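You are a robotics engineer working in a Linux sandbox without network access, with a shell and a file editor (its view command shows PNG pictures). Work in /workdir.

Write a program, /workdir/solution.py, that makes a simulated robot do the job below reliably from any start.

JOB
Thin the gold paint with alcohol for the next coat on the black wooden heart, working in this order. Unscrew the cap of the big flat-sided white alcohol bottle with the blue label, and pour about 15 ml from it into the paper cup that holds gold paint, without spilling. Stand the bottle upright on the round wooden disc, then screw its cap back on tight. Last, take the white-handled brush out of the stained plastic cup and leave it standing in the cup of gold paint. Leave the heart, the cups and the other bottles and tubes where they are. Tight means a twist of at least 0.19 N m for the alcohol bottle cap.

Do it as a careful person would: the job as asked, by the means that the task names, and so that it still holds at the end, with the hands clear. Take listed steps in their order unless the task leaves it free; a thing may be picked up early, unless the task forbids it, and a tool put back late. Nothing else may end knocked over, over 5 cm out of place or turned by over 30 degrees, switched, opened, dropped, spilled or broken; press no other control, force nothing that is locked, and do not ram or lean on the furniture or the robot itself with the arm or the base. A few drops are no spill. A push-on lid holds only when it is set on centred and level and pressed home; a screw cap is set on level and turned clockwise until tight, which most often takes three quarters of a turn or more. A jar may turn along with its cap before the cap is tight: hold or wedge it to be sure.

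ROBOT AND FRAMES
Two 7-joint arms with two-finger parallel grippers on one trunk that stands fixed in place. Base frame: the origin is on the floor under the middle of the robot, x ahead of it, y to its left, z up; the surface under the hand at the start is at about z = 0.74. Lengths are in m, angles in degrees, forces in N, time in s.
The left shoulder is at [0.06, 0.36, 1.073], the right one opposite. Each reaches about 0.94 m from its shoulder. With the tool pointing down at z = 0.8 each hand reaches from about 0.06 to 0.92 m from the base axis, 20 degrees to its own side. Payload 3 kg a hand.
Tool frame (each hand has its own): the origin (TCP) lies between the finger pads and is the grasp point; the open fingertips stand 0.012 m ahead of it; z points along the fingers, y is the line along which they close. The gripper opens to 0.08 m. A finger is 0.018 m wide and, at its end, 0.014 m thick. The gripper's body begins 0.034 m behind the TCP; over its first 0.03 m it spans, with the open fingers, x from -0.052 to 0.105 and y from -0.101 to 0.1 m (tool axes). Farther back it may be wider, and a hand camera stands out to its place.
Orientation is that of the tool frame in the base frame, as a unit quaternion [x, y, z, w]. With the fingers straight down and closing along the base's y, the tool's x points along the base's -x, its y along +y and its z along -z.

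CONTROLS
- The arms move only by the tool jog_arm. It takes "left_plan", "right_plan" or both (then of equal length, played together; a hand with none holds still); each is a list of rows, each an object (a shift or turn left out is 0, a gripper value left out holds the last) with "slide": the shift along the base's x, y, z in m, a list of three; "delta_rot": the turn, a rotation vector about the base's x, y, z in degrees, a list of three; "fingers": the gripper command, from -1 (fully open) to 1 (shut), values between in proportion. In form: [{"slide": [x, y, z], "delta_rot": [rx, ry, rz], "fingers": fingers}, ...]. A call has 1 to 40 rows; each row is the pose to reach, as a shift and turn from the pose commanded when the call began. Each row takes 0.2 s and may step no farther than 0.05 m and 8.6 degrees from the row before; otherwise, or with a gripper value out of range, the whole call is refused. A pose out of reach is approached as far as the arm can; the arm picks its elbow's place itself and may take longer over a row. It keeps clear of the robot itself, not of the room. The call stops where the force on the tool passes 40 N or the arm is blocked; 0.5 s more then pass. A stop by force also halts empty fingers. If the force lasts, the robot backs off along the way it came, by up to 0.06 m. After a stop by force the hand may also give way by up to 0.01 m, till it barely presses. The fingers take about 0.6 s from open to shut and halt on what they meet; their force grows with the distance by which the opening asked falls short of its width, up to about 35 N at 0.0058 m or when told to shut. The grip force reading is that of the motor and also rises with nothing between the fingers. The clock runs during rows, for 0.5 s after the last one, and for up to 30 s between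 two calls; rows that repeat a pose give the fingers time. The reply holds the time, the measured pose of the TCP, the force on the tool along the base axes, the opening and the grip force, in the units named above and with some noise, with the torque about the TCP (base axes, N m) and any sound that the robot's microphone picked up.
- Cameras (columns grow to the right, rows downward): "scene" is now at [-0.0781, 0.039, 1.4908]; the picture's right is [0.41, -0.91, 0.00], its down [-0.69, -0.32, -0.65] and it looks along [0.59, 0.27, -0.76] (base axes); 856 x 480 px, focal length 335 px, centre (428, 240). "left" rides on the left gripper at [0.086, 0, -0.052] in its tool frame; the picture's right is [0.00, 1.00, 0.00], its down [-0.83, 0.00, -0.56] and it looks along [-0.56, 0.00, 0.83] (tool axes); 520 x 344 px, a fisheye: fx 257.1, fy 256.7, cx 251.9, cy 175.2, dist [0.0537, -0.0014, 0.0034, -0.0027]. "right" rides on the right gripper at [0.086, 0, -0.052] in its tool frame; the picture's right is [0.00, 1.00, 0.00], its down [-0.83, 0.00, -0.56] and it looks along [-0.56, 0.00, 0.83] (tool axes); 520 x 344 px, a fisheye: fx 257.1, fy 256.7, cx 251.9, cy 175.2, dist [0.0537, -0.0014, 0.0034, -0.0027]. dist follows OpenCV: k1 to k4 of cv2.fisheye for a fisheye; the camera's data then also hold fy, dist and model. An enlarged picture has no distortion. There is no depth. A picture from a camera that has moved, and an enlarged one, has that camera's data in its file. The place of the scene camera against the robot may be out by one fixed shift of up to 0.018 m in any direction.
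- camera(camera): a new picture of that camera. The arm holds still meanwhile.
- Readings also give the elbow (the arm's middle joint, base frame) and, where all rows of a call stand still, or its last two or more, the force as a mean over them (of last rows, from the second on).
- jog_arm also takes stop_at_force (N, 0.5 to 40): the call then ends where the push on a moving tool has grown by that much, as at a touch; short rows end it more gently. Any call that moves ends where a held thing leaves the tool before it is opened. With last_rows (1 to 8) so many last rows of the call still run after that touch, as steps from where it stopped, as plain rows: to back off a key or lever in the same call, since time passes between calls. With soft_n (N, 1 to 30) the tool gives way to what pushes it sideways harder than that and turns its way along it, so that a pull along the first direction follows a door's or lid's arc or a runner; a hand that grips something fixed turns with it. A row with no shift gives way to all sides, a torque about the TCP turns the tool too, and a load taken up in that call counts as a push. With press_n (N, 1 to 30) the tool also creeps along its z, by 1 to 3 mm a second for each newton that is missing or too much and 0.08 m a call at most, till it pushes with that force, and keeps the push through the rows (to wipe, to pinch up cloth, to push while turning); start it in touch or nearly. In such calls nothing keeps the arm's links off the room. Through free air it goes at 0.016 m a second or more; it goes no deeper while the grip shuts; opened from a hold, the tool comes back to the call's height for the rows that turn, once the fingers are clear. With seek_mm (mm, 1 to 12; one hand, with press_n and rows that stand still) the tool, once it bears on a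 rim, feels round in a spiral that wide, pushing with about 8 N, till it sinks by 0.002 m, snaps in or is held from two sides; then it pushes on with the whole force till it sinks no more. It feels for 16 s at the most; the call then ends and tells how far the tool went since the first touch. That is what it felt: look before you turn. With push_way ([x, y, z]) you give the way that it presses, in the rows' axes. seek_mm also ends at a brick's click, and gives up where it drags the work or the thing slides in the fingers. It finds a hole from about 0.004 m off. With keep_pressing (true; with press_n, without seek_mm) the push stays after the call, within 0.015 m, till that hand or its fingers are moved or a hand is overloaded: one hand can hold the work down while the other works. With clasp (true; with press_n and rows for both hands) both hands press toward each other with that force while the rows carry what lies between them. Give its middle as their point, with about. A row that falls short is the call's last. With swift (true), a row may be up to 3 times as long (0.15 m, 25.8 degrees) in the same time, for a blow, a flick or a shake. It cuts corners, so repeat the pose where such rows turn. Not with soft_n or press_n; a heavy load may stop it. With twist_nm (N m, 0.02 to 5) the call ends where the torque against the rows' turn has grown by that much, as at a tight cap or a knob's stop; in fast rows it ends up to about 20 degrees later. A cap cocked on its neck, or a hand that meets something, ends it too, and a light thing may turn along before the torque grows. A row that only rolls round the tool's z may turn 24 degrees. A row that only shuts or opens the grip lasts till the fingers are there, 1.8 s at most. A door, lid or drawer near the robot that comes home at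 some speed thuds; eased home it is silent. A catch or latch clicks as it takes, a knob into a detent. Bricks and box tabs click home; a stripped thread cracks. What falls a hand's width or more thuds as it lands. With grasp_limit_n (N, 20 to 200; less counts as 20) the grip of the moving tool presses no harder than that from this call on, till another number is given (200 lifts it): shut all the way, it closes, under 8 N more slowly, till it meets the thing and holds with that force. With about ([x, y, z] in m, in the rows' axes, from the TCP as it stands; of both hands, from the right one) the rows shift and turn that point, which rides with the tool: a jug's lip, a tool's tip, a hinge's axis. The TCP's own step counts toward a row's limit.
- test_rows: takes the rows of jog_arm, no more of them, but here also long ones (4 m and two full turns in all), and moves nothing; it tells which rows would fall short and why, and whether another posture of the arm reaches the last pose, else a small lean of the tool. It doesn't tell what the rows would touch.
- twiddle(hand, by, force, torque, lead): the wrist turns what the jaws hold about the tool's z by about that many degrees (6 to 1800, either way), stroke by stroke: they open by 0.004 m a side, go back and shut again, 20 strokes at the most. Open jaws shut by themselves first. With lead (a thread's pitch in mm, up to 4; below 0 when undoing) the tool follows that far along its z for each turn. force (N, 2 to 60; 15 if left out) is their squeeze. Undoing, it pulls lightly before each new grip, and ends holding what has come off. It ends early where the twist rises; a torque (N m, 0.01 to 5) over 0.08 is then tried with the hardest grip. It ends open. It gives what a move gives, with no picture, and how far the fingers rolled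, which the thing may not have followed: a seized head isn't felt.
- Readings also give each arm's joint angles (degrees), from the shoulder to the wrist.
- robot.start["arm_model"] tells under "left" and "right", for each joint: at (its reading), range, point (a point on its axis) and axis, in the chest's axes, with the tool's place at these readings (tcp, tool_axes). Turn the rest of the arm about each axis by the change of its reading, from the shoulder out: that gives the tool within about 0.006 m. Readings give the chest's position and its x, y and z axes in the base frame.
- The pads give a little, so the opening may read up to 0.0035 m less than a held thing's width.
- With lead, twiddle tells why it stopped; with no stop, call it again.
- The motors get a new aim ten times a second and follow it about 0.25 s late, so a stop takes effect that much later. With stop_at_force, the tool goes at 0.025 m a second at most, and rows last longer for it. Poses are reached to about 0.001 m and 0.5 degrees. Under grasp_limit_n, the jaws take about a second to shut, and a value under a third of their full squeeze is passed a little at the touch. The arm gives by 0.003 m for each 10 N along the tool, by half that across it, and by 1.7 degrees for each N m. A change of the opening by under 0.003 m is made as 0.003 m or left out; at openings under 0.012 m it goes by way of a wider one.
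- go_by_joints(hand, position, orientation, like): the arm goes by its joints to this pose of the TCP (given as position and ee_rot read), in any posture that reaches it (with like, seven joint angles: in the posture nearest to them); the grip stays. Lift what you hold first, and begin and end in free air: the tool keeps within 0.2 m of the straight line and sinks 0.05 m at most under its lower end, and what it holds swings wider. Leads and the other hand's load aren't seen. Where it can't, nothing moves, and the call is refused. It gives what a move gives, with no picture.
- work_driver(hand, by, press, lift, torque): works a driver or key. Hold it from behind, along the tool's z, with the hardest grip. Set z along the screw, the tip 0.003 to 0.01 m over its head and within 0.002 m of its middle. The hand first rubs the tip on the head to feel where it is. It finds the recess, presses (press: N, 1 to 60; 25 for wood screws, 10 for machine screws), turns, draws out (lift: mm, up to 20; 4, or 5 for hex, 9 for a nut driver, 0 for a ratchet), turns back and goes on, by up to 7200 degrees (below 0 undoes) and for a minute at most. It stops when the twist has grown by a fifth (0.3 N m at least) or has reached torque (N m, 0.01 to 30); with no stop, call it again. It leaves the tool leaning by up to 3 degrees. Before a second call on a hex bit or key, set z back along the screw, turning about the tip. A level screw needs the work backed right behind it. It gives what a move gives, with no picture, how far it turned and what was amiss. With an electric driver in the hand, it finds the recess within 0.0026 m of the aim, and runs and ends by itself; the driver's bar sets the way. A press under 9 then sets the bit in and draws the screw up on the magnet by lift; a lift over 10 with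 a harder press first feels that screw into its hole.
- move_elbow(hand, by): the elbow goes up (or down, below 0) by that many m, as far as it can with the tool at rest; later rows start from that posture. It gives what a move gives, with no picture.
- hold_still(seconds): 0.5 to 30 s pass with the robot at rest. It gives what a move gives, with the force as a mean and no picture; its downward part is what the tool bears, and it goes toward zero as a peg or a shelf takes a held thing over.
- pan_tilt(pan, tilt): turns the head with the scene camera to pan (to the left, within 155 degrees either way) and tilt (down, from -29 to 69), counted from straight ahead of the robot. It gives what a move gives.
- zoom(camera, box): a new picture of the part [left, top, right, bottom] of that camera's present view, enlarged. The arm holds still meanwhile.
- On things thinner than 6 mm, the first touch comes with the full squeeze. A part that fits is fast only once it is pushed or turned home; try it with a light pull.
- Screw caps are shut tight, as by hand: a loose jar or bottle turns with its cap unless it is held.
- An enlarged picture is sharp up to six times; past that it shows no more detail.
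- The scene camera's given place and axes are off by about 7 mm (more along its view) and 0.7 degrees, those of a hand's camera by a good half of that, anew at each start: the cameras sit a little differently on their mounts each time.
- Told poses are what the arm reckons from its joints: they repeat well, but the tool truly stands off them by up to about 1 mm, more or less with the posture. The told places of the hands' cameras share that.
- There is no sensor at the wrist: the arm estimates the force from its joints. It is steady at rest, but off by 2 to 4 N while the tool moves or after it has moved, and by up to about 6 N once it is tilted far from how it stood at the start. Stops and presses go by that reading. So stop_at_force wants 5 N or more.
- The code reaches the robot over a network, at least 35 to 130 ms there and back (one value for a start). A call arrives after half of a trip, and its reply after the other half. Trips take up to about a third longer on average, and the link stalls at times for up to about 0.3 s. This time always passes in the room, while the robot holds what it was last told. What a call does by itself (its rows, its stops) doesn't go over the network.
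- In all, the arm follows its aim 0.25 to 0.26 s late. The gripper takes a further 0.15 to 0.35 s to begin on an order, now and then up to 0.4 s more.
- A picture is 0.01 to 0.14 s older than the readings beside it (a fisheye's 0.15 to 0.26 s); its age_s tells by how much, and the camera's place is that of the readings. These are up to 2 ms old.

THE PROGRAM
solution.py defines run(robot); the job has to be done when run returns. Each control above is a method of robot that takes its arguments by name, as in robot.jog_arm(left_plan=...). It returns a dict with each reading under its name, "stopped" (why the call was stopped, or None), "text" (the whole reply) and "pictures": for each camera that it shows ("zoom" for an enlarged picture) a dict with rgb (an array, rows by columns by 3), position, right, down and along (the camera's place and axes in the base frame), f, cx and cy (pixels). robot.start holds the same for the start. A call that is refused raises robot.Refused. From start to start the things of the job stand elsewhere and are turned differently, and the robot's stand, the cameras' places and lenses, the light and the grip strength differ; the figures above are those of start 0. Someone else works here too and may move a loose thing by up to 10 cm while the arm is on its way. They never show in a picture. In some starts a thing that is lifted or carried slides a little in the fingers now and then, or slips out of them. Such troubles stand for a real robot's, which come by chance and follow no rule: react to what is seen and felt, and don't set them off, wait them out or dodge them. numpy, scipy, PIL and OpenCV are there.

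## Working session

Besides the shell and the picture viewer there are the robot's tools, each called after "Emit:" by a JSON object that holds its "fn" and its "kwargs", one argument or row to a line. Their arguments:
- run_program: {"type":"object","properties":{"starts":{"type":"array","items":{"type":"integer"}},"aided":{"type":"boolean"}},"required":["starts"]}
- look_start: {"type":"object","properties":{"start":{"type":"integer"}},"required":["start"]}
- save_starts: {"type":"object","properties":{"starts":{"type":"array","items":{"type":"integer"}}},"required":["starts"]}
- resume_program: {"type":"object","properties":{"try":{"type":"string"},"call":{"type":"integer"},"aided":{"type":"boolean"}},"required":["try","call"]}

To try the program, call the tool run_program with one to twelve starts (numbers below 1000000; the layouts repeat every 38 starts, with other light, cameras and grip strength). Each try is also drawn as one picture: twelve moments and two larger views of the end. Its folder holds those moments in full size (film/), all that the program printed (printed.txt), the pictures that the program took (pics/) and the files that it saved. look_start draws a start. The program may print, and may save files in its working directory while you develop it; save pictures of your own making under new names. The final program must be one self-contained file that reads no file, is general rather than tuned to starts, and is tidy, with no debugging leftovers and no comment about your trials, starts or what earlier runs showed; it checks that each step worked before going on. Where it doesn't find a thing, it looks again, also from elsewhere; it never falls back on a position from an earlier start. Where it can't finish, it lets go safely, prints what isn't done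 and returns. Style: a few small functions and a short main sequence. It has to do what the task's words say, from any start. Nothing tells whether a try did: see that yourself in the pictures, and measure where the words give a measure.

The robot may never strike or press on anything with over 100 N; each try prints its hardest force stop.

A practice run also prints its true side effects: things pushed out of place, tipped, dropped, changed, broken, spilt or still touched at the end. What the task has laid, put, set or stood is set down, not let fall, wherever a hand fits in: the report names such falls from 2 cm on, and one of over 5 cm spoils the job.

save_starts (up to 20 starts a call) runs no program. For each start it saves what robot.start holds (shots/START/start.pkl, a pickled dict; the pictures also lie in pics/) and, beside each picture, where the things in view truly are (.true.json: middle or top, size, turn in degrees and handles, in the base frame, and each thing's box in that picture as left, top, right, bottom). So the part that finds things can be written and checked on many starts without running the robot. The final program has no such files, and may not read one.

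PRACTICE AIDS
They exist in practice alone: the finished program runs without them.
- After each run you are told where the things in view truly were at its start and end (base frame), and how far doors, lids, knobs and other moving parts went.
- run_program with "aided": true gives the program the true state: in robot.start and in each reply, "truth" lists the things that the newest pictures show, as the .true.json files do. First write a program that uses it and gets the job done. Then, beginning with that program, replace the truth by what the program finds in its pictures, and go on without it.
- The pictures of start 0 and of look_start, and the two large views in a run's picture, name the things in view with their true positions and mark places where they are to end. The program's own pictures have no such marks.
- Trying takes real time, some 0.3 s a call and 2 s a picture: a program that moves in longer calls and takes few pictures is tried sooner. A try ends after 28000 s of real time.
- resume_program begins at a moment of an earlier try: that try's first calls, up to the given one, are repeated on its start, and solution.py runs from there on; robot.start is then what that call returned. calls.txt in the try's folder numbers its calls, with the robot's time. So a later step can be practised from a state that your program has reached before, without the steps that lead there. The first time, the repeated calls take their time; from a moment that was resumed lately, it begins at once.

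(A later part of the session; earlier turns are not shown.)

```bash
cd /workdir; cat src/29_calibrate.py src/30_room.py src/35_survey.py src/40_handling.py
```

```text
# ---------------------------------------------------------------- calibration of the hand cameras

def pad_sighting(views):
    """Where the TCP is told to be and where the finger pads show it, both from the camera."""
    view = copy.copy(views[0])
    view.develop(np.percentile([v.colour for v in views], 75, axis=0))
    view.depth = np.full_like(view.depth, FAR)
    points, normals = Pads(view.tool).outline(view)
    shifts = np.array(list(itertools.product(np.arange(-0.015, 0.016, 0.0015), repeat=3)))
    pixels = view.project(apply(view.tool, points + shifts[:, None]))
    dark, bright = (cv2.remap(np.log(view.grey + 20), (pixels + k * normals).astype(np.float32), None, cv2.INTER_LINEAR)
                    for k in (-3, 3))
    pads = Pads(view.tool @ pose(shifts[(bright - dark).sum(1).argmax()]))
    pads.fit([view], 0.002)
    return apply(np.linalg.inv(view.pose), np.array([view.tool[:3, 3], pads.place]))


def matched_rays(views):
    """For pairs of views, the bearings of the features that show in both."""
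    sift, found, pairs = cv2.SIFT_create(contrastThreshold=0.02), [], []
    for view in views:
        large, mask = (cv2.resize(a.astype(np.uint8), None, fx=2, fy=2) for a in (view.grey, view.clear))
        keys, looks = sift.detectAndCompute(large, mask)
        if len(keys) > 8:
            found.append((view, view.bearings(cv2.KeyPoint_convert(keys) / 2 - 0.375), looks))
    for (a, rays_a, looks_a), (b, rays_b, looks_b) in itertools.combinations(found, 2):
        if 0.1 < np.linalg.norm(a.eye - b.eye) < 0.5:
            i = np.array([(m.queryIdx, m.trainIdx) for m, n in cv2.BFMatcher().knnMatch(looks_a, looks_b, 2)
                          if m.distance < 0.75 * n.distance], int).reshape(-1, 2)
            pairs.append((a, b, rays_a[i[:, 0]], rays_b[i[:, 1]]))
    return pairs


def calibrate(views, arms):
    """Find how the cameras truly sit: their place from the pads, their turn from matched features."""
    sightings = [pad_sighting([view for view in views if view.arm is arm]) for arm in arms]
    pairs = matched_rays(views)

    def misses(x):
        for arm, (told, seen), spin in zip(arms, sightings, x.reshape(-1, 3)):
            arm.mount = pose(told) @ turn(*spin) @ pose(-seen)
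        out = []
        for a, b, rays_a, rays_b in pairs:
            p, q, base = rays_a @ a.pose[:3, :3].T, rays_b @ b.pose[:3, :3].T, b.eye - a.eye
            m, n = np.cross(base, p), np.cross(base, q)
            out.append(np.degrees((m * q).sum(1) / np.sqrt((m * m + n * n).sum(1))))
        return np.concatenate(out)

    x = np.zeros(3 * len(arms))
    for gate in (1.5, 0.5, 0.25):
        near = np.abs(misses(x)) < gate
        x = optimize.least_squares(lambda x: np.append(misses(x)[near], x / 10), x, loss='cauchy', f_scale=gate / 5).x
    misses(x)


# ---------------------------------------------------------------- the map of the room

def level_grid(centre, reach, height, step=0.002):
    a = np.arange(-reach, reach + step / 2, step)
    return np.stack(np.broadcast_arrays(centre[0] + a[:, None], centre[1] + a, height), -1)


def stereo(views, step=0.002):
    """Points on the edges that three nearby views show, found by sweeping a level plane."""
    eye, flats = views[0].eye, []
    grid = level_grid(eye, 0.62, TABLE, step)
    for view in views:
        flat = np.log(view.sample(view.colour, grid) + 12).mean(2)
        clear = cv2.erode(view.sample(view.clear, grid), np.ones((11, 11)))
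        flats.append((blur(flat, 0.8) - blur(flat, 3), clear))
    first, seen = flats[0]
    energy, gains = blur(first * first, 2.2), np.arange(0.3, 2.5, 0.025)
    match = np.zeros((len(gains), *first.shape), np.float32)
    for (k, gain), (view, images) in itertools.product(enumerate(gains), zip(views[1:], flats[1:])):
        base = view.eye - eye
        scale = (view.eye[2] - TABLE) / (eye[2] - TABLE + base[2] * gain)
        x, y = base[:2] * (1 - scale * gain) / step + (1 - scale) * (len(grid) - 1) / 2
        other, clear = (cv2.warpAffine(image, np.array([[scale, 0, y], [0, scale, x]]), first.shape,
                                       flags=cv2.INTER_LINEAR | cv2.WARP_INVERSE_MAP) for image in images)
        match[k] += clear * blur(first * other, 2.2) / np.sqrt(energy * blur(other * other, 2.2) + 1e-12) / 2
    best = match.argmax(0).clip(1, len(gains) - 2)[None]
    a, b, c = (np.take_along_axis(match, best + k, 0)[0] for k in (-1, 0, 1))
    for k in range(-4, 5):
        np.put_along_axis(match, (best + k).clip(0, len(gains) - 1), -1, 0)
    gain = gains[best[0]] + 0.025 * ((c - a) / np.maximum(4 * b - 2 * a - 2 * c, 1e-6)).clip(-1, 1)
    good = (b > 0.85) & (1 - match.max(0) > 2.5 * (1 - b)) & (seen > 0.99)
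    good &= (energy > 0.004 ** 2) & (first ** 2 > 0.5 * energy)
    return eye + (grid - eye)[good] / gain[good][:, None]


def sights(stations, points):
    """How many of the stations have each point (n, m, 3) in all their views."""
    return sum(np.min([view.sample(view.clear, points) for view in views], 0) for views in stations)


def agreed(stations):
    """The stereo points that another station found as well, or that no other one could see."""
    clouds, kept = [stereo(views) for views in stations], []
    for i, cloud in enumerate(clouds):
        others = spatial.cKDTree(np.vstack(clouds[:i] + clouds[i + 1:]))
        shared = np.isfinite(others.query(cloud, [4], distance_upper_bound=0.012)[0][:, 0])
        rest = stations[:i] + stations[i + 1:]
        alone = np.concatenate([sights(rest, part[None])[0] for part in np.array_split(cloud, 9)]) < 0.5
        kept.append(cloud[shared | alone])
    return np.vstack(kept)


class Room:
    """Distance to what stands on and round the table: a height map, and shapes for the things of the job."""

    STEP = 0.006
    CELLS = level_grid([0.6, 0], 0.96, TABLE, STEP)
    UNSEEN = 1.0

    def __init__(self):
        self.things = []
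        self.paper = np.zeros(self.CELLS.shape[:2], bool)
        self.set_height(np.full(self.paper.shape, self.UNSEEN))

    def index(self, points):
        return (points - self.CELLS[0, 0])[..., :3] / self.STEP

    def set_height(self, height):
        self.height = height
        levels = np.arange(TABLE, 1.15, self.STEP)
        solid = (levels < height[..., None]) & (height[..., None] > TABLE + 0.014)
        self.field = (ndimage.distance_transform_edt(~solid) * self.STEP).astype(np.float32)

    def distance(self, points, skip=()):
        gap = ndimage.map_coordinates(self.field, np.moveaxis(self.index(points), -1, 0), order=1, mode='nearest')
        for thing in self.things:
            if thing not in skip:
                gap = np.minimum(gap, thing.distance(points))
        return gap

    def survey(self, stations):
        """Map what the stations show."""
        self.points = agreed(stations)
        seen = sum(views[0].sample(views[0].clear, self.CELLS) for views in stations)
        self.white = sum(views[0].sample(views[0].clear * views[0].papery(), self.CELLS) for views in stations)
        self.paper = (self.white > 0.6 * seen) & (seen > 1.5)
        self.known = (sights(stations, self.CELLS + 0.18 * UP) > 0.5) | ndimage.maximum_filter(self.paper, 21)
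        self.erase(*self.things)

    def erase(self, *things):
        """Leave these things out of the height map, for their own shapes stand for them."""
        for thing in things:
            height = self.points[:, 2] - TABLE
            beneath = thing.distance(self.points - np.outer(height, UP))
            own = (beneath < np.where(height < 0.035, 0.02, 0.003)) | (thing.distance(self.points) < np.where(height > 0.09, 0.035, 0.012))
            self.points = self.points[~own]
            self.white[thing.distance(self.CELLS) < 0.02] = 1
        i, j = self.index(self.points).round().astype(int).clip(0, len(self.paper) - 1).T[:2]
        top = np.zeros(self.paper.shape)
        np.maximum.at(top, (i, j), np.maximum(self.points[:, 2], TABLE))
        top[(self.white > 0.5) & (top == 0)] = TABLE
        nearest = ndimage.distance_transform_edt(top == 0, return_distances=False, return_indices=True)
        height = np.where(top > 0, top, ndimage.maximum_filter(top, 5)[tuple(nearest)])
        self.set_height(np.where(self.known, height, np.maximum(height, self.UNSEEN)))

    def spots(self, radius, arms, skip=(), count=90):
        """Some places on the bare table, near enough to these arms, with this much room round them."""
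        places = self.CELLS[ndimage.distance_transform_edt(self.paper) * self.STEP > min(radius, 0.05)]
        for arm in arms:
            places = places[np.linalg.norm(places - arm.points[0], axis=1) < 0.94]
        return RNG.permutation(places[self.distance(places + 0.02 * UP, skip) > radius])[:count]


# ---------------------------------------------------------------- finding the things

def station(arm):
    """Three pictures from places a little apart."""
    home, views = arm.pose, [arm.picture()]
    for shift in ([-0.05, 0, 0], [0, 0.05 * arm.sign * np.sign(0.36 - arm.sign * home[1, 3]), 0]):
        arm.move(pose(shift) @ home, speed=0.25)
        views.append(arm.picture())
    return views


def tour(arm, count=9):
    """Stations that between them show all that this arm reaches, each part several times."""
    cells = level_grid([0.64, arm.sign * 0.3], 0.44, TABLE + 0.17, 0.04).reshape(-1, 3)
    cells = cells[np.linalg.norm(cells - arm.points[0], axis=1) < 1.08]
    eyes = np.array([(x, arm.sign * y, 1.24) for x in (0.28, 0.46, 0.64, 0.8) for y in (0.1, 0.32, 0.54)])
    leans = np.vstack([np.zeros(3), ring(0.2, count=6)]) - 0.5 * UP
    tools = aimed(np.repeat(eyes, len(leans), 0), (eyes[:, None] + leans).reshape(-1, 3), range(0, 360, 45))
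    scores, postures = arm.postures(tools[:, None], need=0.02, seeds=4)
    probe = arm.picture()
    shown = probe.sample(cv2.erode(probe.clear, np.ones((41, 41))), apply(probe.tool @ np.linalg.inv(tools), cells))
    shown *= np.linalg.norm(cells - (tools @ CAMERA)[:, None, :3, 3], axis=2) < 0.5
    wanted, stations = np.ones(len(cells)), []
    for _ in range(count):
        gain = shown @ wanted
        i = arm.travel(0.15 * scores + gain / gain[np.isfinite(scores)].max(), postures)
        stations.append(station(arm))
        wanted *= 1 - 0.7 * shown[i]
        scores[np.abs(tools - tools[i]).max((1, 2)) < 0.4] -= 2
    return stations


def circles(views, radius, height, centre, reach, step=0.002):
    """Where level circles of this radius show at this height: places, strengths and the colours within."""
    grid = level_grid(centre, reach, height, step)
    total = np.zeros((*grid.shape[:2], 6), np.float32)
    for view in views:
        weight = cv2.erode(view.sample(view.clear, grid), np.ones((5, 5)))
        weight *= (np.linalg.norm(grid - view.eye, axis=2) < 1.45 * (view.eye[2] - height)) / (view.eye[2] - height)
        flat = view.sample(view.balanced, grid)
        gx, gy = (cv2.Sobel(np.log(flat + 0.1), cv2.CV_32F, *d, scale=1 / 8) for d in ((0, 1), (1, 0)))
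        power = (gx * gx + gy * gy).sum(2) + 0.015 ** 2
        slopes = [(gx * gx - gy * gy).sum(2) / power, (2 * gx * gy).sum(2) / power]
        total += weight[..., None] * np.dstack([np.ones_like(power), *slopes, flat])
    x, y, _ = np.moveaxis(level_grid([0, 0], round(radius / step + 3) * step, 0, step), 2, 0)
    rim, angle = np.exp(-0.5 * ((np.hypot(x, y) - radius) / step * 1.5) ** 2), 2 * np.arctan2(y, x)
    seen, a, b = (cv2.filter2D(total[..., i], -1, k * rim / rim.sum())
                  for i, k in enumerate((1, np.cos(angle), np.sin(angle))))
    strength = (a + b) / (np.maximum(seen, 0) + 3)
    within = cv2.filter2D(total, -1, 1.0 * (np.hypot(x, y) < 0.7 * radius))
    peaks = (strength == ndimage.maximum_filter(strength, 9)) & (strength > 0.15)
    order = np.argsort(-strength[peaks])
    return grid[peaks][order], strength[peaks][order], (within[peaks][:, 3:] / (within[peaks][:, :1] + 1e-6) + 1e-6)[order]


def find(thing, views, centre, reach):
    """Place the thing where these views show it, within reach of centre; tells whether they do."""
    radius, height = thing.circle
    height, close = height + thing.floor, reach < 0.02
    spots = [(place, strength) for place, strength, colour in zip(*circles(views, radius, height, centre, reach + radius))
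             if (close or thing.coloured(*colour)) and np.linalg.norm((place - centre)[:2]) < reach]
    results = []
    for place, strength in spots[:8]:
        if strength > 0.6 * spots[0][1]:
            shown = [view for view in views if view.sample(view.clear, place[None, None]) > 0.5]
            near = sorted(shown or views, key=lambda view: np.linalg.norm(view.eye - place))[:8]
            trial = copy.deepcopy(thing)
            share = trial.examine(near, place - UP * thing.circle[1])
            results.append((share * strength, share, near, place))
    _, share, near, place = max(results, key=lambda result: result[0], default=(0, 0, None, None))
    return share > (0.2 if close else 0.35) and thing.examine(near, place - UP * thing.circle[1]) > 0


def survey(arms, things):
    """Look the table over with both hand cameras; find the things and map the rest."""
    stations, missing = [], things
    for _ in range(2):
        fresh = []
        for arm in arms:
            arm.other.park()
            fresh += tour(arm)
        stations += fresh
        calibrate([views[0] for views in fresh], arms)
        views = [view for views in fresh for view in views[:2]]
        missing = [thing for thing in missing if not find(thing, views, np.array([0.62, 0, 0]), 0.64)]
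        if not missing:
            return arms[0].room.survey(stations)
    raise Trouble(f'the {missing[0].name} is nowhere to be seen')


# ---------------------------------------------------------------- looking, picking up and putting down

def search(thing, arm, views):
    """Find a thing that is not where it was: in the views at hand, else from above and ever farther round."""
    centre = thing.top
    arms = [each for each in (arm, arm.other) if each.held is None] or [arm]
    for reach, slopes, reaches in ((0.13, (65, 85), (0.3, 0.4)), (0.2, (50, 65, 80), (0.36, 0.46)), (0.45, (55, 75), (0.5,))):
        find(thing, views, centre, reach)
        arm, (scores, ways) = max(((arm, arm.vantages(centre, slopes=slopes, reaches=reaches)) for arm in arms),
                                  key=lambda choice: choice[1][0].max())
        views = []
        for _ in range(3):
            if np.isfinite(scores).any():
                arm.travel(scores, ways)
                views.append(arm.picture())
                eyes = (arm.forward(ways[:, 0])[0] @ CAMERA)[:, :3, 3]
                scores[np.linalg.norm(eyes - views[-1].eye, axis=1) < 0.12] = -np.inf
        if views and find(thing, views, centre, reach):
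            arm.room.erase(thing)
            return arm.park()
    raise Trouble(f'the {thing.name} is nowhere to be seen')


def unmoved(thing, arm):
    """Look whether the thing is still about where it was; either way, its pose is brought up to date."""
    before, views = thing.pose, arm.look(thing)
    if find(thing, views, thing.place, 0.012) and np.linalg.norm(difference(before, thing.pose)[1]) < 12:
        return True
    search(thing, arm, views)
    return False


def approach(arm, thing, paths, watched=False, merits=0, **how):
    """Go to the start of the best of these tool paths (in the thing's frame); tells which.

    From there the thing is seen to be in place, by this hand or, if watched, by the other one."""
    for _ in range(4):
        arm.other.park()
        scores, ways = arm.postures(thing.pose @ paths, **{'skip': [thing], **how})
        i = arm.travel(scores + merits, ways)
        if watched:
            arm.other.travel(*arm.other.vantages(thing.top, partner=arm.bulk(ways[i])))
        if unmoved(thing, arm.other if watched else arm):
            return i
    raise Trouble(f'the {thing.name} does not stay in its place')


def from_above(tools, heights=(0.06, 0)):
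    """Paths that pass straight over each of these tool poses at these heights."""
    return np.stack([raised(tools, height) for height in heights], 1)


def standing(places, step=20):
    """Upright poses at these places, in all headings."""
    return np.array([pose(place) @ turn(z=yaw) for place in np.atleast_2d(places) for yaw in range(0, 360, step)])


def best_carrier(arms, thing, grips, paths, places, merits, opening):
    """The arm that best takes the thing along one of the paths and on to one of the places, and each grip's worth for that."""
    choices = []
    for arm in arms:
        scores = arm.postures(thing.pose @ paths, 0.007, 20, skip=[thing], opening=opening)[0]
        onward = np.full(len(grips), -np.inf)
        for i in ranked(scores, 30):
            ends = arm.postures(from_above(places @ grips[i]), 0.012, 6, skip=[thing], opening=opening)[0]
            onward[i] = np.minimum(ends, merits).max()
        choices.append(((scores + onward).max(), arm, onward))
    return max(choices, key=lambda choice: choice[0])[1:]


def grasp(arm, thing, width):
    """Shut the jaws on the thing."""
    if abs(arm.grip(0) - width + 0.0008) > 0.003:
        raise Trouble(f'the fingers miss the {thing.name}')
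    arm.hold(thing)


def lift(arm, height):
    """Lift what the hand holds, gently at first."""
    start = arm.pose
    if arm.move(raised(start, 0.015), speed=0.02) or arm.move(raised(start, height), speed=0.08):
        raise Trouble(f'the {arm.side} hand is stopped as it lifts')


def slid(arm, *views):
    """See with its own camera, and in these views, how the held thing now sits in the hand; tells how far it has moved."""
    thing, before, views = arm.held, arm.held.pose, [arm.picture(), *views]
    starts = [raised(arm.pose @ turn(y=pivot) @ arm.grasp, -depth) for pivot in range(-15, 16, 3) for depth in np.arange(0, 0.064, 0.004)]
    fits = []
    for start in [before, *thing.likeliest(starts, views)[:5]]:
        thing.pose = start
        fits.append((thing.fit(views, 0.003, arm.pose) + MARGIN * (start is before), thing.pose))
    after = max(fits, key=lambda fit: fit[0])[1]
    shift = np.linalg.norm(apply(after - before, np.outer([0, thing.circle[1]], UP)), axis=1).max()
    thing.pose = after if shift > 0.004 else before
    arm.hold(thing)
    return shift if shift > 0.004 else 0.0


def set_down(arm, place, opening):
    """From above, lower what the hand holds to this pose, and let go once it bears on something."""
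    thing, tool = arm.held, place @ np.linalg.inv(arm.grasp)
    arm.move(raised(tool, 0.06), raised(tool, 0.04), speed=0.06)
    if not arm.lower(0.055):
        raise Trouble(f'the {thing.name} finds nothing to stand on')
    arm.release(opening)
    thing.pose, thing.floor = place, place[2, 3]


def put_away(arm, places, opening, merits=0):
    """Carry what the hand holds to the best of these poses, set it down and draw back."""
    scores, ways = arm.postures(from_above(places @ np.linalg.inv(arm.grasp)), seeds=12, opening=opening)
    set_down(arm, places[arm.travel(scores + merits, ways)], opening)
    withdraw(arm)


def withdraw(arm):
    """Draw the open hand back and up from what it held, and park it."""
    arm.move(raised(arm.pose @ pose(UP * -0.04), 0.03), speed=0.06)
    arm.park()
```

```bash
cd /workdir; cat src/50_open.py src/55_carry.py src/60_pour.py
```

```text
# ---------------------------------------------------------------- the bottle and its cap

CAP_SEAT = pose(UP * 0.154)       # the tight cap, in the bottle's frame
# The tool that holds the bottle by its flat sides, likewise: below the cap, or steeper for a long reach.
LOW_HOLD = pose([-0.024, 0, 0.084]) @ slant(30, False)
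STEEP_HOLD = pose([-0.024, 0, 0.103]) @ slant(45, False)
FLIPS = np.array([np.eye(4), turn(z=180)])
PITCHES = (90, 70, 55)            # how steeply a hand may come at the cap
CAP_WIDTH, CAP_GAP, BODY_WIDTH = 0.029, 0.042, 0.051
LEAD, THREAD = 0.003 / 360, 520   # the cap's rise for a degree, and the degrees that take it off


def cap_grips(pitches, step=15):
    """Tool poses in the cap's frame that put the pads on its sides, the fingertips above its lower edge."""
    return np.array([turn(z=bearing) @ pose(UP * np.interp(pitch, [45, 90], [0.0122, 0.0095])) @ slant(pitch) @ pose(UP * -0.004)
                     for pitch in pitches for bearing in range(0, 360, step)])


def hold_path(hold):
    """Before the bottle, on it, and lifting it."""
    return np.array([pose([-0.06, 0, 0.035]) @ hold, hold, raised(hold, 0.08)])


def arcs(arm, bottle, place, grips, spans, **how):
    """Paths that come to the cap and turn clockwise with it (bottle's frame), their scores and their postures."""
    turns = np.array([[CAP_SEAT @ turn(z=-angle) @ grip for angle in np.linspace(0, span, 5)] for span in spans for grip in grips])
    paths = np.concatenate([turns[:, :1] @ pose(UP * -0.07), raised(turns[:, :1], 0.03), turns, raised(turns[:, -1:], 0.04)], 1)
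    scores, ways = arm.postures(place @ paths, skip=[bottle], opening=CAP_GAP, load=NO_LOAD, **how)
    return paths, scores + np.repeat(spans, len(grips)) / 300 + 0.2 * (-paths[:, 0, 2, 2]), ways


def teamwork(holder, bottle, places, pitches=PITCHES, need=0.012, seeds=6):
    """For the bottle in each pose, how well this arm steadies it while the other turns its cap, and in what postures."""
    bare = {'opening': OPEN, 'load': NO_LOAD}
    scores, ways = holder.postures(places[:, None] @ hold_path(LOW_HOLD), need, seeds, skip=[bottle], partner=holder.other.rest, **bare)
    merits = np.full(len(places), -np.inf)
    for i in ranked(scores + RNG.uniform(0, 1, len(scores)), 80):
        turning = arcs(holder.other, bottle, places[i], cap_grips(pitches, 30), [40], need=need, seeds=seeds,
                       partner=holder.bulk(ways[i, :2], **bare))[1]
        merits[i] = min(scores[i], turning.max())
    return merits, ways


def fetch(arms, bottle, places, merits):
    """Carry the bottle by its cap to the best of these poses that a hand can give it."""
    grips = CAP_SEAT @ cap_grips((90, 65, 50, 38))
    paths = from_above(grips, (0.06, 0, 0.06, 0.13, 0.2))
    places, merits = (places[:, None] @ FLIPS).reshape(-1, 4, 4), np.repeat(merits, 2)
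    arm, onward = best_carrier(arms, bottle, grips, paths, places, merits, 0.05)
    arm.grip(0.05)
    i = approach(arm, bottle, paths, merits=onward, need=0.007, seeds=30)
    arm.move(*bottle.pose @ paths[i, :2], speed=0.06)
    grasp(arm, bottle, CAP_WIDTH)
    lift(arm, 0.2)
    put_away(arm, places, 0.05, merits)


def best_team(holders, bottle, pitches=PITCHES, need=0.007):
    """For the bottle where it stands: the best arm to steady it, the bottle's pose for that and the postures; or None."""
    places = np.tile(bottle.pose @ FLIPS, (5, 1, 1))
    plans = [teamwork(holder, bottle, places, pitches, need, 12) for holder in holders]
    merits = np.array([plan[0] for plan in plans])
    k, i = np.unravel_index(merits.argmax(), merits.shape)
    return (holders[k], places[i], plans[k][1][i]) if np.isfinite(merits[k, i]) else None


def over_cap(arm, bottle, pitches, **how):
    """Bring the hand before the bottle's top, see that the bottle is there, and tell the arc to turn the cap through."""
    paths, *choices = arcs(arm, bottle, bottle.pose, cap_grips(pitches), (40, 80, 120), need=0.005, seeds=30, **how)
    arc = paths[arm.travel(*choices)]
    if not unmoved(bottle, arm):
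        raise Trouble('the bottle has been moved')
    return arc


def steady(holder, place, way, bottle, pitches=PITCHES):
    """Grip the standing bottle's body, with the other hand ready over its top; tells that hand's arc."""
    bottle.pose = place
    holder.other.park()
    holder.grip(OPEN)
    holder.travel(np.zeros(1), way[None])
    arc = over_cap(holder.other, bottle, pitches, partner=holder.bulk(way[:2]))
    holder.move(*bottle.pose @ hold_path(LOW_HOLD)[:2], speed=0.06)
    grasp(holder, bottle, BODY_WIDTH)
    bottle.fit(holder.other.look(bottle), 0.004)
    holder.hold(bottle)
    return arc


def twist(arm, bottle, angle, **options):
    """Turn the hand about the bottle's axis, along its thread; tells why it stopped."""
    turns = [pose(bottle.place + UP * LEAD * a) @ turn(z=a) @ pose(-bottle.place) for a in np.linspace(0, angle, 5)[1:]]
    return arm.move(*turns @ arm.pose, **options)


def unscrew(opener, bottle, cap, arc):
    """Turn the cap stroke by stroke, till a light pull lifts it off."""
    span = -difference(arc[2], arc[-2])[1][2]
    opener.grip(CAP_GAP)
    opener.move(*bottle.pose @ arc[:2], speed=0.06)
    for turned in np.arange(0, 2 * THREAD, span):
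        opener.move(*raised(bottle.pose, LEAD * min(turned, THREAD)) @ arc[2:-1], speed=0.05, spin=40)
        if abs(opener.grip(0) - CAP_WIDTH) > 0.004:
            raise Trouble('the fingers miss the cap')
        twist(opener, bottle, span, spin=30)
        if turned + span > THREAD + 30:
            seat = opener.pose
            cap.pose = raised(bottle.pose @ CAP_SEAT, LEAD * THREAD)
            opener.hold(cap)
            if not opener.move(raised(seat, 0.02), speed=0.01, stop_at_force=9):
                bottle.capped = False
                return lift(opener, 0.03)
            opener.move(seat, speed=0.02)
        opener.release(CAP_GAP)
    raise Trouble('the cap does not come off')


def cappers(arms, bottle, place):
    """The arms, each with a pitch, that can turn the cap of a bottle in this pose."""
    return [(arm, pitch) for pitch in PITCHES for arm in arms
            if arcs(arm, bottle, place, cap_grips([pitch]), [40], need=0.007, partner=arm.other.rest)[1].max() > -np.inf]


def picking(arm, pitch, cap, spots):
    """Whether this arm can pick the cap up from each of these spots."""
    paths = from_above((standing(spots, 360)[:, None] @ cap_grips([pitch], 30)).reshape(-1, 4, 4))
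    scores = arm.postures(paths, seeds=6, skip=[cap], opening=0.05, load=NO_LOAD, partner=arm.other.rest)[0]
    return np.isfinite(scores).reshape(len(spots), -1).any(1)


def lay_down(arm, cap, users):
    """Put the cap on the table, clear of other things, where most of the users (arm and pitch) can pick it up."""
    room = arm.room
    spots = np.vstack([room.spots(0.05, [arm], count=60), room.spots(0.05, [arm, arm.other], count=30)])
    served = sum(picking(*user, cap, spots) for user in users) / max(len(users), 1)
    merits = 2 * (served > 0) + served + np.minimum(room.distance(spots + 0.003 * UP), 0.15) / 0.3
    put_away(arm, standing(spots, 30), 0.05, np.repeat(merits, 12))
    room.things.append(cap)


def open_bottle(arms, bottle, cap, cup, disc):
    """Bring the bottle to where both hands can work on it, and take its cap off."""
    for fetched in range(4):
        if not bottle.capped:
            return None
        team = best_team(arms, bottle, need=0.007 if fetched else 0.015)
        if team:
            holder = team[0]
            unscrew(holder.other, bottle, cap, steady(*team, bottle))
            holder.release(OPEN)
            withdraw(holder)
            return lay_down(holder.other, cap, cappers(arms, bottle, raised(disc.pose, 0.006)))
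        pourer, hold = choose_pourer(arms, bottle, cup, disc)
        places = standing(pourer.room.spots(0.06, arms, [bottle]))
        merits = np.max([teamwork(arm, bottle, places)[0] for arm in arms], 0) + 0.3 * (reach(pourer, hold, bottle, places) > 0.5)
        merits = np.maximum(merits, RNG.uniform(-2, -1, len(merits)))
        chosen = np.append(ranked(merits, 24), ranked(-merits, 16))
        fetch(arms, bottle, places[chosen], merits[chosen])
    raise Trouble('the bottle does not get to a place where it can be opened')


# ---------------------------------------------------------------- carrying the open bottle

def reach(arm, hold, bottle, places):
    """How well this arm takes the bottle in this hold, from either end, were it standing in each of these poses."""
    paths = (places[:, None] @ FLIPS).reshape(-1, 1, 4, 4) @ hold_path(hold)
    scores = arm.postures(paths, 0.011, skip=[bottle], opening=OPEN, load=NO_LOAD, partner=arm.other.rest)[0]
    return scores.reshape(-1, 2).max(1)


def check_hold(arm, *views):
    """See that the fingers still have the bottle well below its shoulder; tells how far it has slid."""
    shift = slid(arm, *views)
    x, _, z = np.linalg.inv(arm.grasp)[:3, 3]
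    if z > 0.114 or x < -0.031:
        raise Trouble('the bottle is sliding out of the fingers')
    return shift


def take(arm, hold, bottle):
    """Grip the standing bottle's body and lift it, while the other hand watches."""
    arm.grip(OPEN)
    i = approach(arm, bottle, FLIPS[:, None] @ hold_path(hold), watched=True, need=0.006, seeds=60)
    bottle.pose = bottle.pose @ FLIPS[i]
    arm.move(*bottle.pose @ hold_path(hold)[:2], speed=0.06)
    grasp(arm, bottle, BODY_WIDTH)
    lift(arm, 0.08)
    check_hold(arm, *arm.other.look(bottle))
    arm.other.park()


def take_up(pourer, hold, bottle):
    """Get the bottle into the pourer's hand; where that can't reach it, it is first stood elsewhere."""
    if not np.isfinite(reach(pourer, hold, bottle, bottle.pose[None])[0]):
        options = list(itertools.product((pourer, pourer.other), (LOW_HOLD, STEEP_HOLD)))
        places = standing(pourer.room.spots(0.06, [pourer, pourer.other], [bottle], 40))
        merits = reach(pourer, hold, bottle, places)
        carrier, grip = max(options, key=lambda option: min(reach(*option, bottle, bottle.pose[None])[0],
                                                            np.minimum(merits, reach(*option, bottle, places)).max()))
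        take(carrier, grip, bottle)
        put_away(carrier, places, OPEN, merits)
    take(pourer, hold, bottle)
    return pourer


def stand_on_disc(arms, bottle, cup, disc):
    """Stand the bottle on the disc, turned so that both hands can work on it if they can at all."""
    arm = next((arm for arm in arms if arm.held is bottle), None) or take_up(*choose_pourer(arms, bottle, cup, disc), bottle)
    places = standing(UP * 0.006, 15)
    team = np.max([teamwork(holder, bottle, disc.pose @ places)[0] for holder in arms], 0)
    merits = np.maximum(np.maximum(team, np.roll(team, len(team) // 2)), -1)
    i = approach(arm, disc, from_above(places @ np.linalg.inv(arm.grasp), (0.09, 0)), True, merits, opening=OPEN, seeds=40)
    slid(arm, *arm.other.look(bottle))
    set_down(arm, disc.pose @ places[i], OPEN)
    withdraw(arm)
    unmoved(bottle, arm.other)
    if not disc.bears(bottle):
        raise Trouble('the bottle is not on the disc')


# ---------------------------------------------------------------- pouring

DOSE, PORTION = 15.0, 5.0         # ml to pour, in all and at a time
THROW = 0.005                     # how far the stream flies ahead of the lip
TILTS = np.arange(0, 101, 10)
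FIRST_TILT, PAUSE = 55, 8         # the tilt from which it may run, and how far the bottle tips back between portions


def tipped(tilt, bearing, edge):
    """The bottle as it tips toward bearing over this edge of its mouth, in the frame of the spot that it pours from."""
    back = np.interp(tilt, [0, 30], [-0.08, -THROW])
    return turn(z=bearing) @ pose([back, 0, 0]) @ turn(y=tilt) @ pose([-0.011, 0, -0.166]) @ turn(z=edge)


def tippings(arm, grasp, bottle, cup):
    """Ways to tip the bottle over the cup, each as low as the room allows.

    Tells their bearings, edges and the lip's heights, then their scores and postures."""
    sides = np.array(list(itertools.product(range(0, 360, 10), (0, -35, 35, -60, 60))))
    tools = pose(cup.top) @ np.array([[tipped(tilt, *side) for tilt in TILTS] for side in sides]) @ np.linalg.inv(grasp)
    load = bottle.carried(grasp)
    balls = np.vstack([HAND + [0, 0, 0, 0.004], load])
    centres, heights = apply(tools, balls[:, :3]), np.full(tools.shape[:2], 0.03)
    low = np.ones(heights.shape, bool)
    for _ in range(60):
        points = centres[low] + heights[low][:, None, None] * UP
        low[low] = (np.minimum(arm.room.distance(points, [bottle]), points[..., 2] - TABLE) - balls[:, 3]).min(1) < 0.007
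        heights += 0.004 * low
    heights = np.maximum.accumulate(heights[:, ::-1], 1)[:, ::-1]
    tools[..., 2, 3] += heights
    scores, ways = arm.postures(tools, 0.006, opening=BODY_WIDTH, load=load, skip=[bottle], partner=arm.other.rest)
    return np.column_stack([sides, heights]), scores - 30 * heights[:, 6:].mean(1) - np.abs(sides[:, 1]) / 200, ways


def watched_tippings(arm, grasp, bottle, cup):
    """The same, scored as well by how the other hand can look into the cup meanwhile; last come that hand's vantages."""
    plans, scores, ways = tippings(arm, grasp, bottle, cup)
    merits, vantages = np.full(len(scores), -np.inf), {}
    for i in ranked(scores):
        if np.isfinite(merits).sum() < 5:
            partner = arm.bulk(ways[i], opening=BODY_WIDTH, load=bottle.carried(grasp))
            bearings = plans[i, 0] + np.array([-95, -75, -55, -35, 35, 55, 75, 95])
            vantages[i] = arm.other.vantages(cup.top, bearings, (52, 60), partner=partner)
            merits[i] = scores[i] + 0.3 * vantages[i][0].max()
    return plans, merits, ways, vantages


def choose_pourer(arms, bottle, cup, disc):
    """The arm and the hold that do best at pouring and at standing the bottle on the disc."""
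    def merit(option):
        onward = reach(*option, bottle, standing(disc.top, 30)).max() + 0.5 * np.isfinite(reach(*option, bottle, bottle.pose[None])[0])
        return onward + (watched_tippings(option[0], np.linalg.inv(option[1]), bottle, cup)[1].max() if onward > -np.inf else 0)
    return max(itertools.product(arms, (LOW_HOLD, STEEP_HOLD)), key=merit)


def over_cup(arm, bottle, cup):
    """Bring the bottle before the cup and the other hand to where it looks into it; tells the way to tip it."""
    for _ in range(4):
        arm.other.park()
        plans, merits, ways, vantages = watched_tippings(arm, arm.grasp, bottle, cup)
        i = arm.travel(merits, ways)
        arm.other.travel(*vantages[i])
        if unmoved(cup, arm.other) and check_hold(arm, *arm.other.look(bottle)) < 0.008:
            return plans[i]
    raise Trouble('the cup or the bottle does not stay in its place')


def tip(arm, cup, plan, *tilts, spin=20):
    """Tip the held bottle over the cup through these tilts."""
    bottles = [raised(pose(cup.top) @ tipped(tilt, *plan[:2]), np.interp(tilt, TILTS, plan[2:])) for tilt in tilts]
    if arm.move(*bottles @ np.linalg.inv(arm.grasp), spin=spin):
        raise Trouble('the bottle is stopped as it tips')


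def excess(millilitres):
    """The degrees past the point of overflow that let this much out in one portion."""
    return (max(millilitres, 0) / 1.1) ** (2 / 3)


def settled(arm, cup, view, last):
    """The cup's content when its surface has had time to calm, and two readings of it agree."""
    for wait in (5, 2, 2, 2, 2):
        arm.call('hold_still', seconds=wait)
        now = cup.content(view)
        if abs(now - last) < 0.7:
            break
        last = now
    return now


def dose(arm, bottle, cup, plan):
    """Tip the bottle briefly, ever a little farther, and measure the cup at rest after each time."""
    view = arm.other.picture()
    tilt, gain, content = FIRST_TILT, 0, settled(arm, cup, view, 0)
    cup.paint = cup.paint or content
    tip(arm, cup, plan, *TILTS[TILTS < tilt - PAUSE], tilt - PAUSE)
    while content < cup.paint + DOSE - 1.5:
        shift = check_hold(arm, view.enlarged(bottle.pose[:3] @ [0, 0, 0.11, 1], 0.08))
        if shift > 0.015:
            raise Trouble('the bottle has slid too far to go on pouring')
        if shift:
            tilt, gain = tilt - 3, 0
        tilt += gain / 10 + excess(min(cup.paint + DOSE - content, PORTION)) - excess(gain)
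        if tilt > TILTS[-1]:
            raise Trouble('too little runs out of the bottle')
        tip(arm, cup, plan, *[tilt] * 4, tilt - PAUSE, spin=12)
        gain = max(settled(arm, cup, view, content) - content, 0)
        content += gain


def pour(arms, bottle, cup, disc):
    """Pour the dose into the cup, and bring the bottle upright again."""
    arm = take_up(*choose_pourer(arms, bottle, cup, disc), bottle)
    plan = over_cup(arm, bottle, cup)
    try:
        dose(arm, bottle, cup, plan)
    finally:
        tip(arm, cup, plan, *TILTS[np.cos(np.radians(TILTS)) > bottle.pose[2, 2] - 0.01][::-1])
```

```bash
cd /workdir; cat src/70_close.py src/80_brush.py src/90_main.py; cat dev/x_run.py; cat dev/build.sh /tmp/sub.py /tmp/py
```

```text
# ---------------------------------------------------------------- capping

TIGHT = 0.3       # N m


def capping_plan(arms, bottle, cap):
    """The arm that screws the cap on, its pitch, and how the other one steadies the bottle (None: it can't)."""
    able = [user for user in cappers(arms, bottle, bottle.pose) if bottle.capped or picking(*user, cap, cap.place[None])[0]]
    for arm, pitch in able:
        team = best_team([arm.other], bottle, [pitch])
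        if team:
            return arm, pitch, team
    if not able:
        raise Trouble('no hand reaches both the cap and the bottle')
    return *able[0], None


def pick_cap(arm, cap, pitch):
    paths = from_above(cap_grips([pitch]))
    arm.grip(0.05)
    i = approach(arm, cap, paths, need=0.006, seeds=40)
    arm.move(*cap.pose @ paths[i], speed=0.05)
    grasp(arm, cap, CAP_WIDTH)
    arm.room.things.remove(cap)
    lift(arm, 0.06)


def set_cap_on(arm, bottle, cap, arc):
    """Lower the held cap over the neck, feeling for the neck if it lands on its rim."""
    if slid(arm, arm.look(cap)[1]):
        raise Trouble('the cap has slid in the fingers')
    seat = bottle.pose @ arc[2]
    arm.move(raised(seat, 0.03), speed=0.05)
    if arm.lower(0.032) and arm.pose[2, 3] > seat[2, 3] + 0.008:
        arm.move(arm.pose, press_n=8, seek_mm=5, push_way=[0, 0, -1])
    if arm.pose[2, 3] > seat[2, 3] + 0.008:
        lift(arm, 0.04)
        raise Trouble('the cap does not go over the neck')
    arm.held, bottle.capped = None, True


def turned_along(arm, bottle):
    """Look how far the bottle has turned since it was last seen."""
    before = bottle.pose
    bottle.examine(arm.look(bottle), bottle.place)
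    return abs(difference(before, bottle.pose)[1][2])


def press(arm, force):
    """Bear down on what the hand grips with this force; tells the options that keep that up in a move."""
    options = {'press_n': force, 'push_way': [0, 0, -1]}
    arm.move(*[arm.pose] * 8, **options)
    return options


def screw_on(arm, bottle, arc):
    """Turn the cap stroke by stroke till two strokes running stall; tells how far that was.

    A bottle that the other hand does not hold is pressed down instead, and may at last turn along."""
    span, arc, axis = -difference(arc[2], arc[-2])[1][2], bottle.pose @ arc, Bottle(bottle.pose)
    alone, strokes = arm.other.held is not bottle, [span]
    while sum(strokes) < 2 * THREAD:
        if abs(arm.grip(0) - CAP_WIDTH) > 0.004:
            raise Trouble('the fingers miss the cap')
        twist(arm, axis, -span, spin=15, twist_nm=TIGHT, **(press(arm, 30) if alone else {}))
        strokes.append(-difference(arc[2], arm.pose)[1][2])
        if alone:
            press(arm, 4)
        arm.grip(CAP_GAP)
        if max(strokes[-2:]) < 15 or alone and turned_along(arm, bottle) > 15:
            return sum(strokes[1:])
        arm.move(*raised(arc[2 + int(4 * strokes[-1] / span):1:-1], 0.002), speed=0.05, spin=40)
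    raise Trouble('the cap does not get tight')


def close_bottle(arms, bottle, cap, cup, disc):
    """Screw the cap back on, and see that the bottle then still stands on the disc."""
    if not disc.bears(bottle):
        stand_on_disc(arms, bottle, cup, disc)
    arm, pitch, team = capping_plan(arms, bottle, cap)
    if not bottle.capped:
        pick_cap(arm, cap, pitch)
    arc = steady(*team, bottle, [pitch]) if team else over_cap(arm, bottle, [pitch])
    fresh = not bottle.capped
    if fresh:
        set_cap_on(arm, bottle, cap, arc)
    else:
        arm.grip(CAP_GAP)
        arm.move(*bottle.pose @ arc[:3], speed=0.05)
    if screw_on(arm, bottle, arc) < 200 and fresh:
        unscrew(arm, bottle, cap, arc)
        raise Trouble('the cap sat crooked')
    arm.move(raised(arm.pose, 0.04), speed=0.05)
    let_go(arm.other)
    unmoved(bottle, arm)
    arm.park()
    if not disc.bears(bottle):
        raise Trouble('the bottle has come off the disc')


# ---------------------------------------------------------------- the brush

BRUSH_WIDTH, BRUSH_GAP = 0.007, 0.034
BRUSH_GRIPS = np.array([turn(z=spin) @ pose(UP * 0.133) @ slant(pitch, False) for pitch in (90, 65, 40) for spin in range(0, 360, 30)])
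HEADINGS, SPINS = standing(np.zeros(3), 30), standing(np.zeros(3), 60)


def leanings(cup):
    """Poses, in the cup's frame, in which a brush leans in it."""
    return (HEADINGS[:, None] @ cup.rest @ SPINS).reshape(-1, 4, 4)


def stand_brush(arm, brush, cup):
    """Stand the held brush in this cup, leaning on the rim."""
    places, cup.brush = leanings(cup), None
    i = approach(arm, cup, from_above(places @ np.linalg.inv(arm.grasp), (0.1, 0.03, 0)), True, opening=BRUSH_GAP, need=0.006)
    slid(arm, *arm.other.look(brush))
    tool = cup.pose @ places[i] @ np.linalg.inv(arm.grasp)
    if arm.move(raised(tool, 0.09), speed=0.05) or arm.move(tool, speed=0.03):
        raise Trouble('the brush is stopped on its way into the cup')
    arm.release(BRUSH_GAP)
    cup.brush, cup.pose = brush, cup.pose @ HEADINGS[i // len(SPINS)]
    withdraw(arm)


def move_brush(arms, brush, tumbler, cup):
    """Take the brush out of the stained cup and stand it in the paint."""
    paths = np.stack([BRUSH_GRIPS @ pose(UP * -0.07), BRUSH_GRIPS], 1)
    paths = np.concatenate([paths, np.linalg.inv(tumbler.rest) @ raised(tumbler.rest @ paths[:, 1:], 0.1)], 1)
    arm, onward = best_carrier(arms, brush, BRUSH_GRIPS, paths, cup.pose @ leanings(cup), np.inf, BRUSH_GAP)
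    if not cup.brush:
        arm.grip(BRUSH_GAP)
        i = approach(arm, tumbler, tumbler.rest @ paths, merits=onward, need=0.006, seeds=30, skip=[brush])
        arm.move(*brush.pose @ paths[i, :2], speed=0.05)
        grasp(arm, brush, BRUSH_WIDTH)
        lift(arm, 0.1)
        stand_brush(arm, brush, cup)
    unmoved(cup, arm.other)
    arm.other.park()


# ---------------------------------------------------------------- the job

def let_go(arm):
    """Open the hand where it is, and take it out of the way."""
    arm.release(min(arm.read('opening') + 0.025, OPEN))
    if arm.clearance(arm.joints)[0] < 0.01:
        withdraw(arm)
    arm.park()


def tidy(arms, tumbler):
    """After trouble: free both hands, putting down what they carry and looking for what they have lost."""
    arms[0].call('hold_still', seconds=1)
    for arm in sorted(arms, key=lambda arm: arm.held is not None and arm.held.place[2]):
        thing = arm.held
        if thing is None or thing.place[2] < thing.floor + 0.003:
            let_go(arm)
        elif arm.read('opening') < 0.002:
            let_go(arm)
            thing.pose, thing.floor = pose([*thing.place[:2], TABLE]), TABLE
            search(tumbler if thing is tumbler.brush else thing, arm, [])
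            arm.room.things += [thing] * (thing not in arm.room.things)
        elif isinstance(thing, Brush):
            stand_brush(arm, thing, tumbler)
        elif isinstance(thing, Cap):
            lay_down(arm, thing, [(arm, pitch) for pitch in PITCHES])
        else:
            put_away(arm, standing(arm.room.spots(0.06, [arm], [thing], 40)), min(arm.read('opening') + 0.025, OPEN))


def attempt(step, arms, tumbler, tries=4):
    """Do a step, freeing the hands and beginning it again after trouble; tells whether it got done."""
    troubles = (Trouble, arms[0].robot.Refused)
    for tried in range(tries):
        try:
            if tried:
                tidy(arms, tumbler)
            step()
            return True
        except troubles as trouble:
            print(f'Trouble: {trouble}.')
    with contextlib.suppress(*troubles):
        tidy(arms, tumbler)
    return False


def run(robot):
    state, room = dict(robot.start), Room()
    arms = [Arm(robot, state, side, room) for side in ('right', 'left')]
    arms[0].other, arms[1].other = arms[::-1]
    bottle, cap, cup, disc, brush, tumbler = Bottle(), Cap(), Cup(), Disc(), Brush(), Tumbler()
    tumbler.brush = brush
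    room.things = [bottle, cup, disc, tumbler, brush]
    steps = [('find the things', lambda: survey(arms, [bottle, cup, disc, tumbler])),
             ('unscrew the cap', lambda: open_bottle(arms, bottle, cap, cup, disc)),
             ('pour 15 ml into the gold paint', lambda: pour(arms, bottle, cup, disc)),
             ('stand the bottle on the disc', lambda: stand_on_disc(arms, bottle, cup, disc)),
             ('screw the cap on', lambda: close_bottle(arms, bottle, cap, cup, disc)),
             ('stand the brush in the gold paint', lambda: move_brush(arms, brush, tumbler, cup))]
    for i, (_, step) in enumerate(steps):
        if not attempt(step, arms, tumbler):
            print('Not done:', '; '.join(name for name, _ in steps[i:]))
            return
    print('The job is done.')


# ---- development wrapper
import sys,time,pickle,glob,traceback; sys.path.insert(0,'/workdir/dev'); from harness import Logged
np.set_printoptions(precision=4,suppress=True,linewidth=160)
_run,_survey,_attempt,_content,_slid,_dose,_screw=run,survey,attempt,Cup.content,slid,dose,screw_on
G={}
def survey(arms,things):
    G['arms']=arms; room=arms[0].room
    for f in glob.glob('/workdir/dev/cache/*.pkl'):
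        c=pickle.load(open(f,'rb'))
        if np.abs(np.array(c['key'])-G['key']).max()<0.0003:
            for a in arms: a.mount=c['mounts'][a.side]
            for t in room.things:
                if type(t).__name__ in c['poses']: t.pose=c['poses'][type(t).__name__]
            room.points,room.white,room.paper,room.known=c['points'].astype(float),c['white'],c['paper'],c['known']; room.set_height(c['height'])
            t=things[3]; t.pose=pose(t.place)@turn(z=np.degrees(np.arctan2(*t.brush.pose[1::-1,2])))
            for a in arms: a.park()
            return
    _survey(arms,things)
    pickle.dump(dict(key=G['key'],mounts={a.side:a.mount for a in arms},poses={type(t).__name__:t.pose for t in room.things},points=room.points.astype(np.float32),white=room.white,paper=room.paper,known=room.known,height=room.height),open('survey.pkl','wb'))
def snap(tag):
    arms=G['arms']; n=G['robot'].n; room=arms[0].room
    things=G['things']
    pickle.dump(dict(state={k:v for k,v in arms[0].state.items() if k!='pictures'},key=G['key'],tag=tag,things=[dict(vars(t),brush=None) for t in things],inroom=[things.index(t) for t in room.things],
        held=[(None if a.held is None else things.index(a.held),a.grasp,a.mount) for a in arms],room=(room.points.astype(np.float32),room.white,room.paper,room.known,room.height)),open(f'snap_{tag}.pkl','wb'))
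    print(f"[{tag} t={arms[0].state['clock']:.0f}]",end=' ',flush=True)
def attempt(step,arms,tumbler,tries=4):
    G['arms']=arms; k=G['k']=G.get('k',-1)+1
    if not k:
        f=sys._getframe(1).f_locals; G['things']=things=[f[n] for n in('bottle','cap','cup','disc','brush','tumbler')]
        if G['snap']:
            s=G['snap']; room=arms[0].room; room.things=[things[i] for i in s['inroom']]; room.points,room.white,room.paper,room.known,h=s['room']; room.set_height(h)
            for t,v in zip(things,s['things']): vars(t).update({a:b for a,b in v.items() if a!='brush'})
            for a,(i,g,m) in zip(arms,s['held']): a.held=None if i is None else things[i]; a.grasp=g; a.mount=m
    if G['snap'] and k<int(G['snap']['tag']) or k>LAST: return True
    if k: arms[0].call('hold_still',seconds=0.51); snap(k)
    def traced():
        try: step()
        except Trouble as e: print('<',*[f.name for f in traceback.extract_tb(e.__traceback__)][2:],f"t={arms[0].state['clock']:.0f}>",end=' '); raise
    return _attempt(traced,arms,tumbler,TRIES)
def content(s,v):
    r=_content(s,v); G.setdefault('ml',[]).append(r); return r
Cup.content=content
NAMES={'alcohol bottle':('alcohol bottle',0.083),'cap':('alcohol bottle cap',0.0075),'brush':('art brush',0.08)}
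def slid(a,*v):
    th=a.held; name,z=NAMES[th.name]; before=th.pose.copy(); G['robot'].truth.pop(name,None); g0=a.grasp.copy()
    r=_slid(a,*v); t=G['robot'].truth.get(name)
    G.setdefault('slids',[]).append(dict(side=a.side,n=len(v),clock=a.state['clock'],before=before,after=th.pose,grasp=g0,name=th.name,truth=t)); pickle.dump(G['slids'],open('slids.pkl','wb'))
    e=[0,0]
    if t: e=[np.linalg.norm(T[:3]@[0,0,z,1]-t['centre'])*1000 for T in(before,th.pose)]
    if r or e[0]>4: print(f"slid {th.name[:5]} {r*1000:.0f} t={a.state['clock']:.0f}"+(f" err {e[0]:.0f}>{e[1]:.0f} tilt {np.degrees(np.arccos(th.pose[2,2].clip(-1,1)))-t['tilt']:.0f};" if t else ';'),end=' ')
    return r
_tip,_settled=tip,settled
def tip(arm,cup,plan,*t,**k):
    G['tilt']=t[0]; G['h']=np.interp(t[0],TILTS,plan[2:]); return _tip(arm,cup,plan,*t,**k)
def settled(arm,cup,view,last):
    G['ml']=[]; r=_settled(arm,cup,view,last)
    if cup.paint and (len(G['ml'])>1 or r>cup.paint+1): print(f"{G['tilt']:.1f}:",*[f'{m-cup.paint:.1f}' for m in G['ml']],end='; ')
    return r
def dose(arm,bottle,cup,plan):
    print('dose',arm.side,plan[:2],end=' '); _dose(arm,bottle,cup,plan); print('paint',round(cup.paint,1),'h',round(G['h'],3),end=' ')
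def screw_on(arm,*a):
    r=_screw(arm,*a); print('screwed',round(r),'two' if arm.other.held else 'one',end=' '); return r
LAST,TRIES=9,4
def run(robot):
    robot=G['robot']=Logged(robot); G['snap']=None
    if 'arm_model' not in robot.start:
        for f in glob.glob('/workdir/runs/*/snap_*.pkl'):
            s=pickle.load(open(f,'rb'))
            if s['state']['clock']==robot.start['clock'] and s['state']['left_position']==robot.start['left_position']: G['snap']=s
        robot.start=dict(G['snap']['state'],**robot.start); G['key']=G['snap']['key']
    else: G['key']=robot.start['pictures']['left']['position']
    _run(robot)
#!/bin/bash
# build.sh [extra.py] : solution.py = src/*.py + extra
cd /workdir; cat src/[0-9]*.py > dev/core.py; cat dev/core.py $1 > solution.py; python3 -m py_compile solution.py && wc -l solution.py
def sub(f,a,b):
    f='/workdir/src/'+f; s=open(f).read(); assert s.count(a)==1,(f,a,s.count(a)); open(f,'w').write(s.replace(a,b))
def cut(f,a,z,b):
    f='/workdir/src/'+f; s=open(f).read(); i=s.index(a); j=s.index(z,i+1) if z else len(s); open(f,'w').write(s[:i]+b+s[j:])
#!/bin/bash
cd /workdir/dev; PYTHONPATH=$PYTHONPATH:/workdir/dev exec python3 "$@"
```

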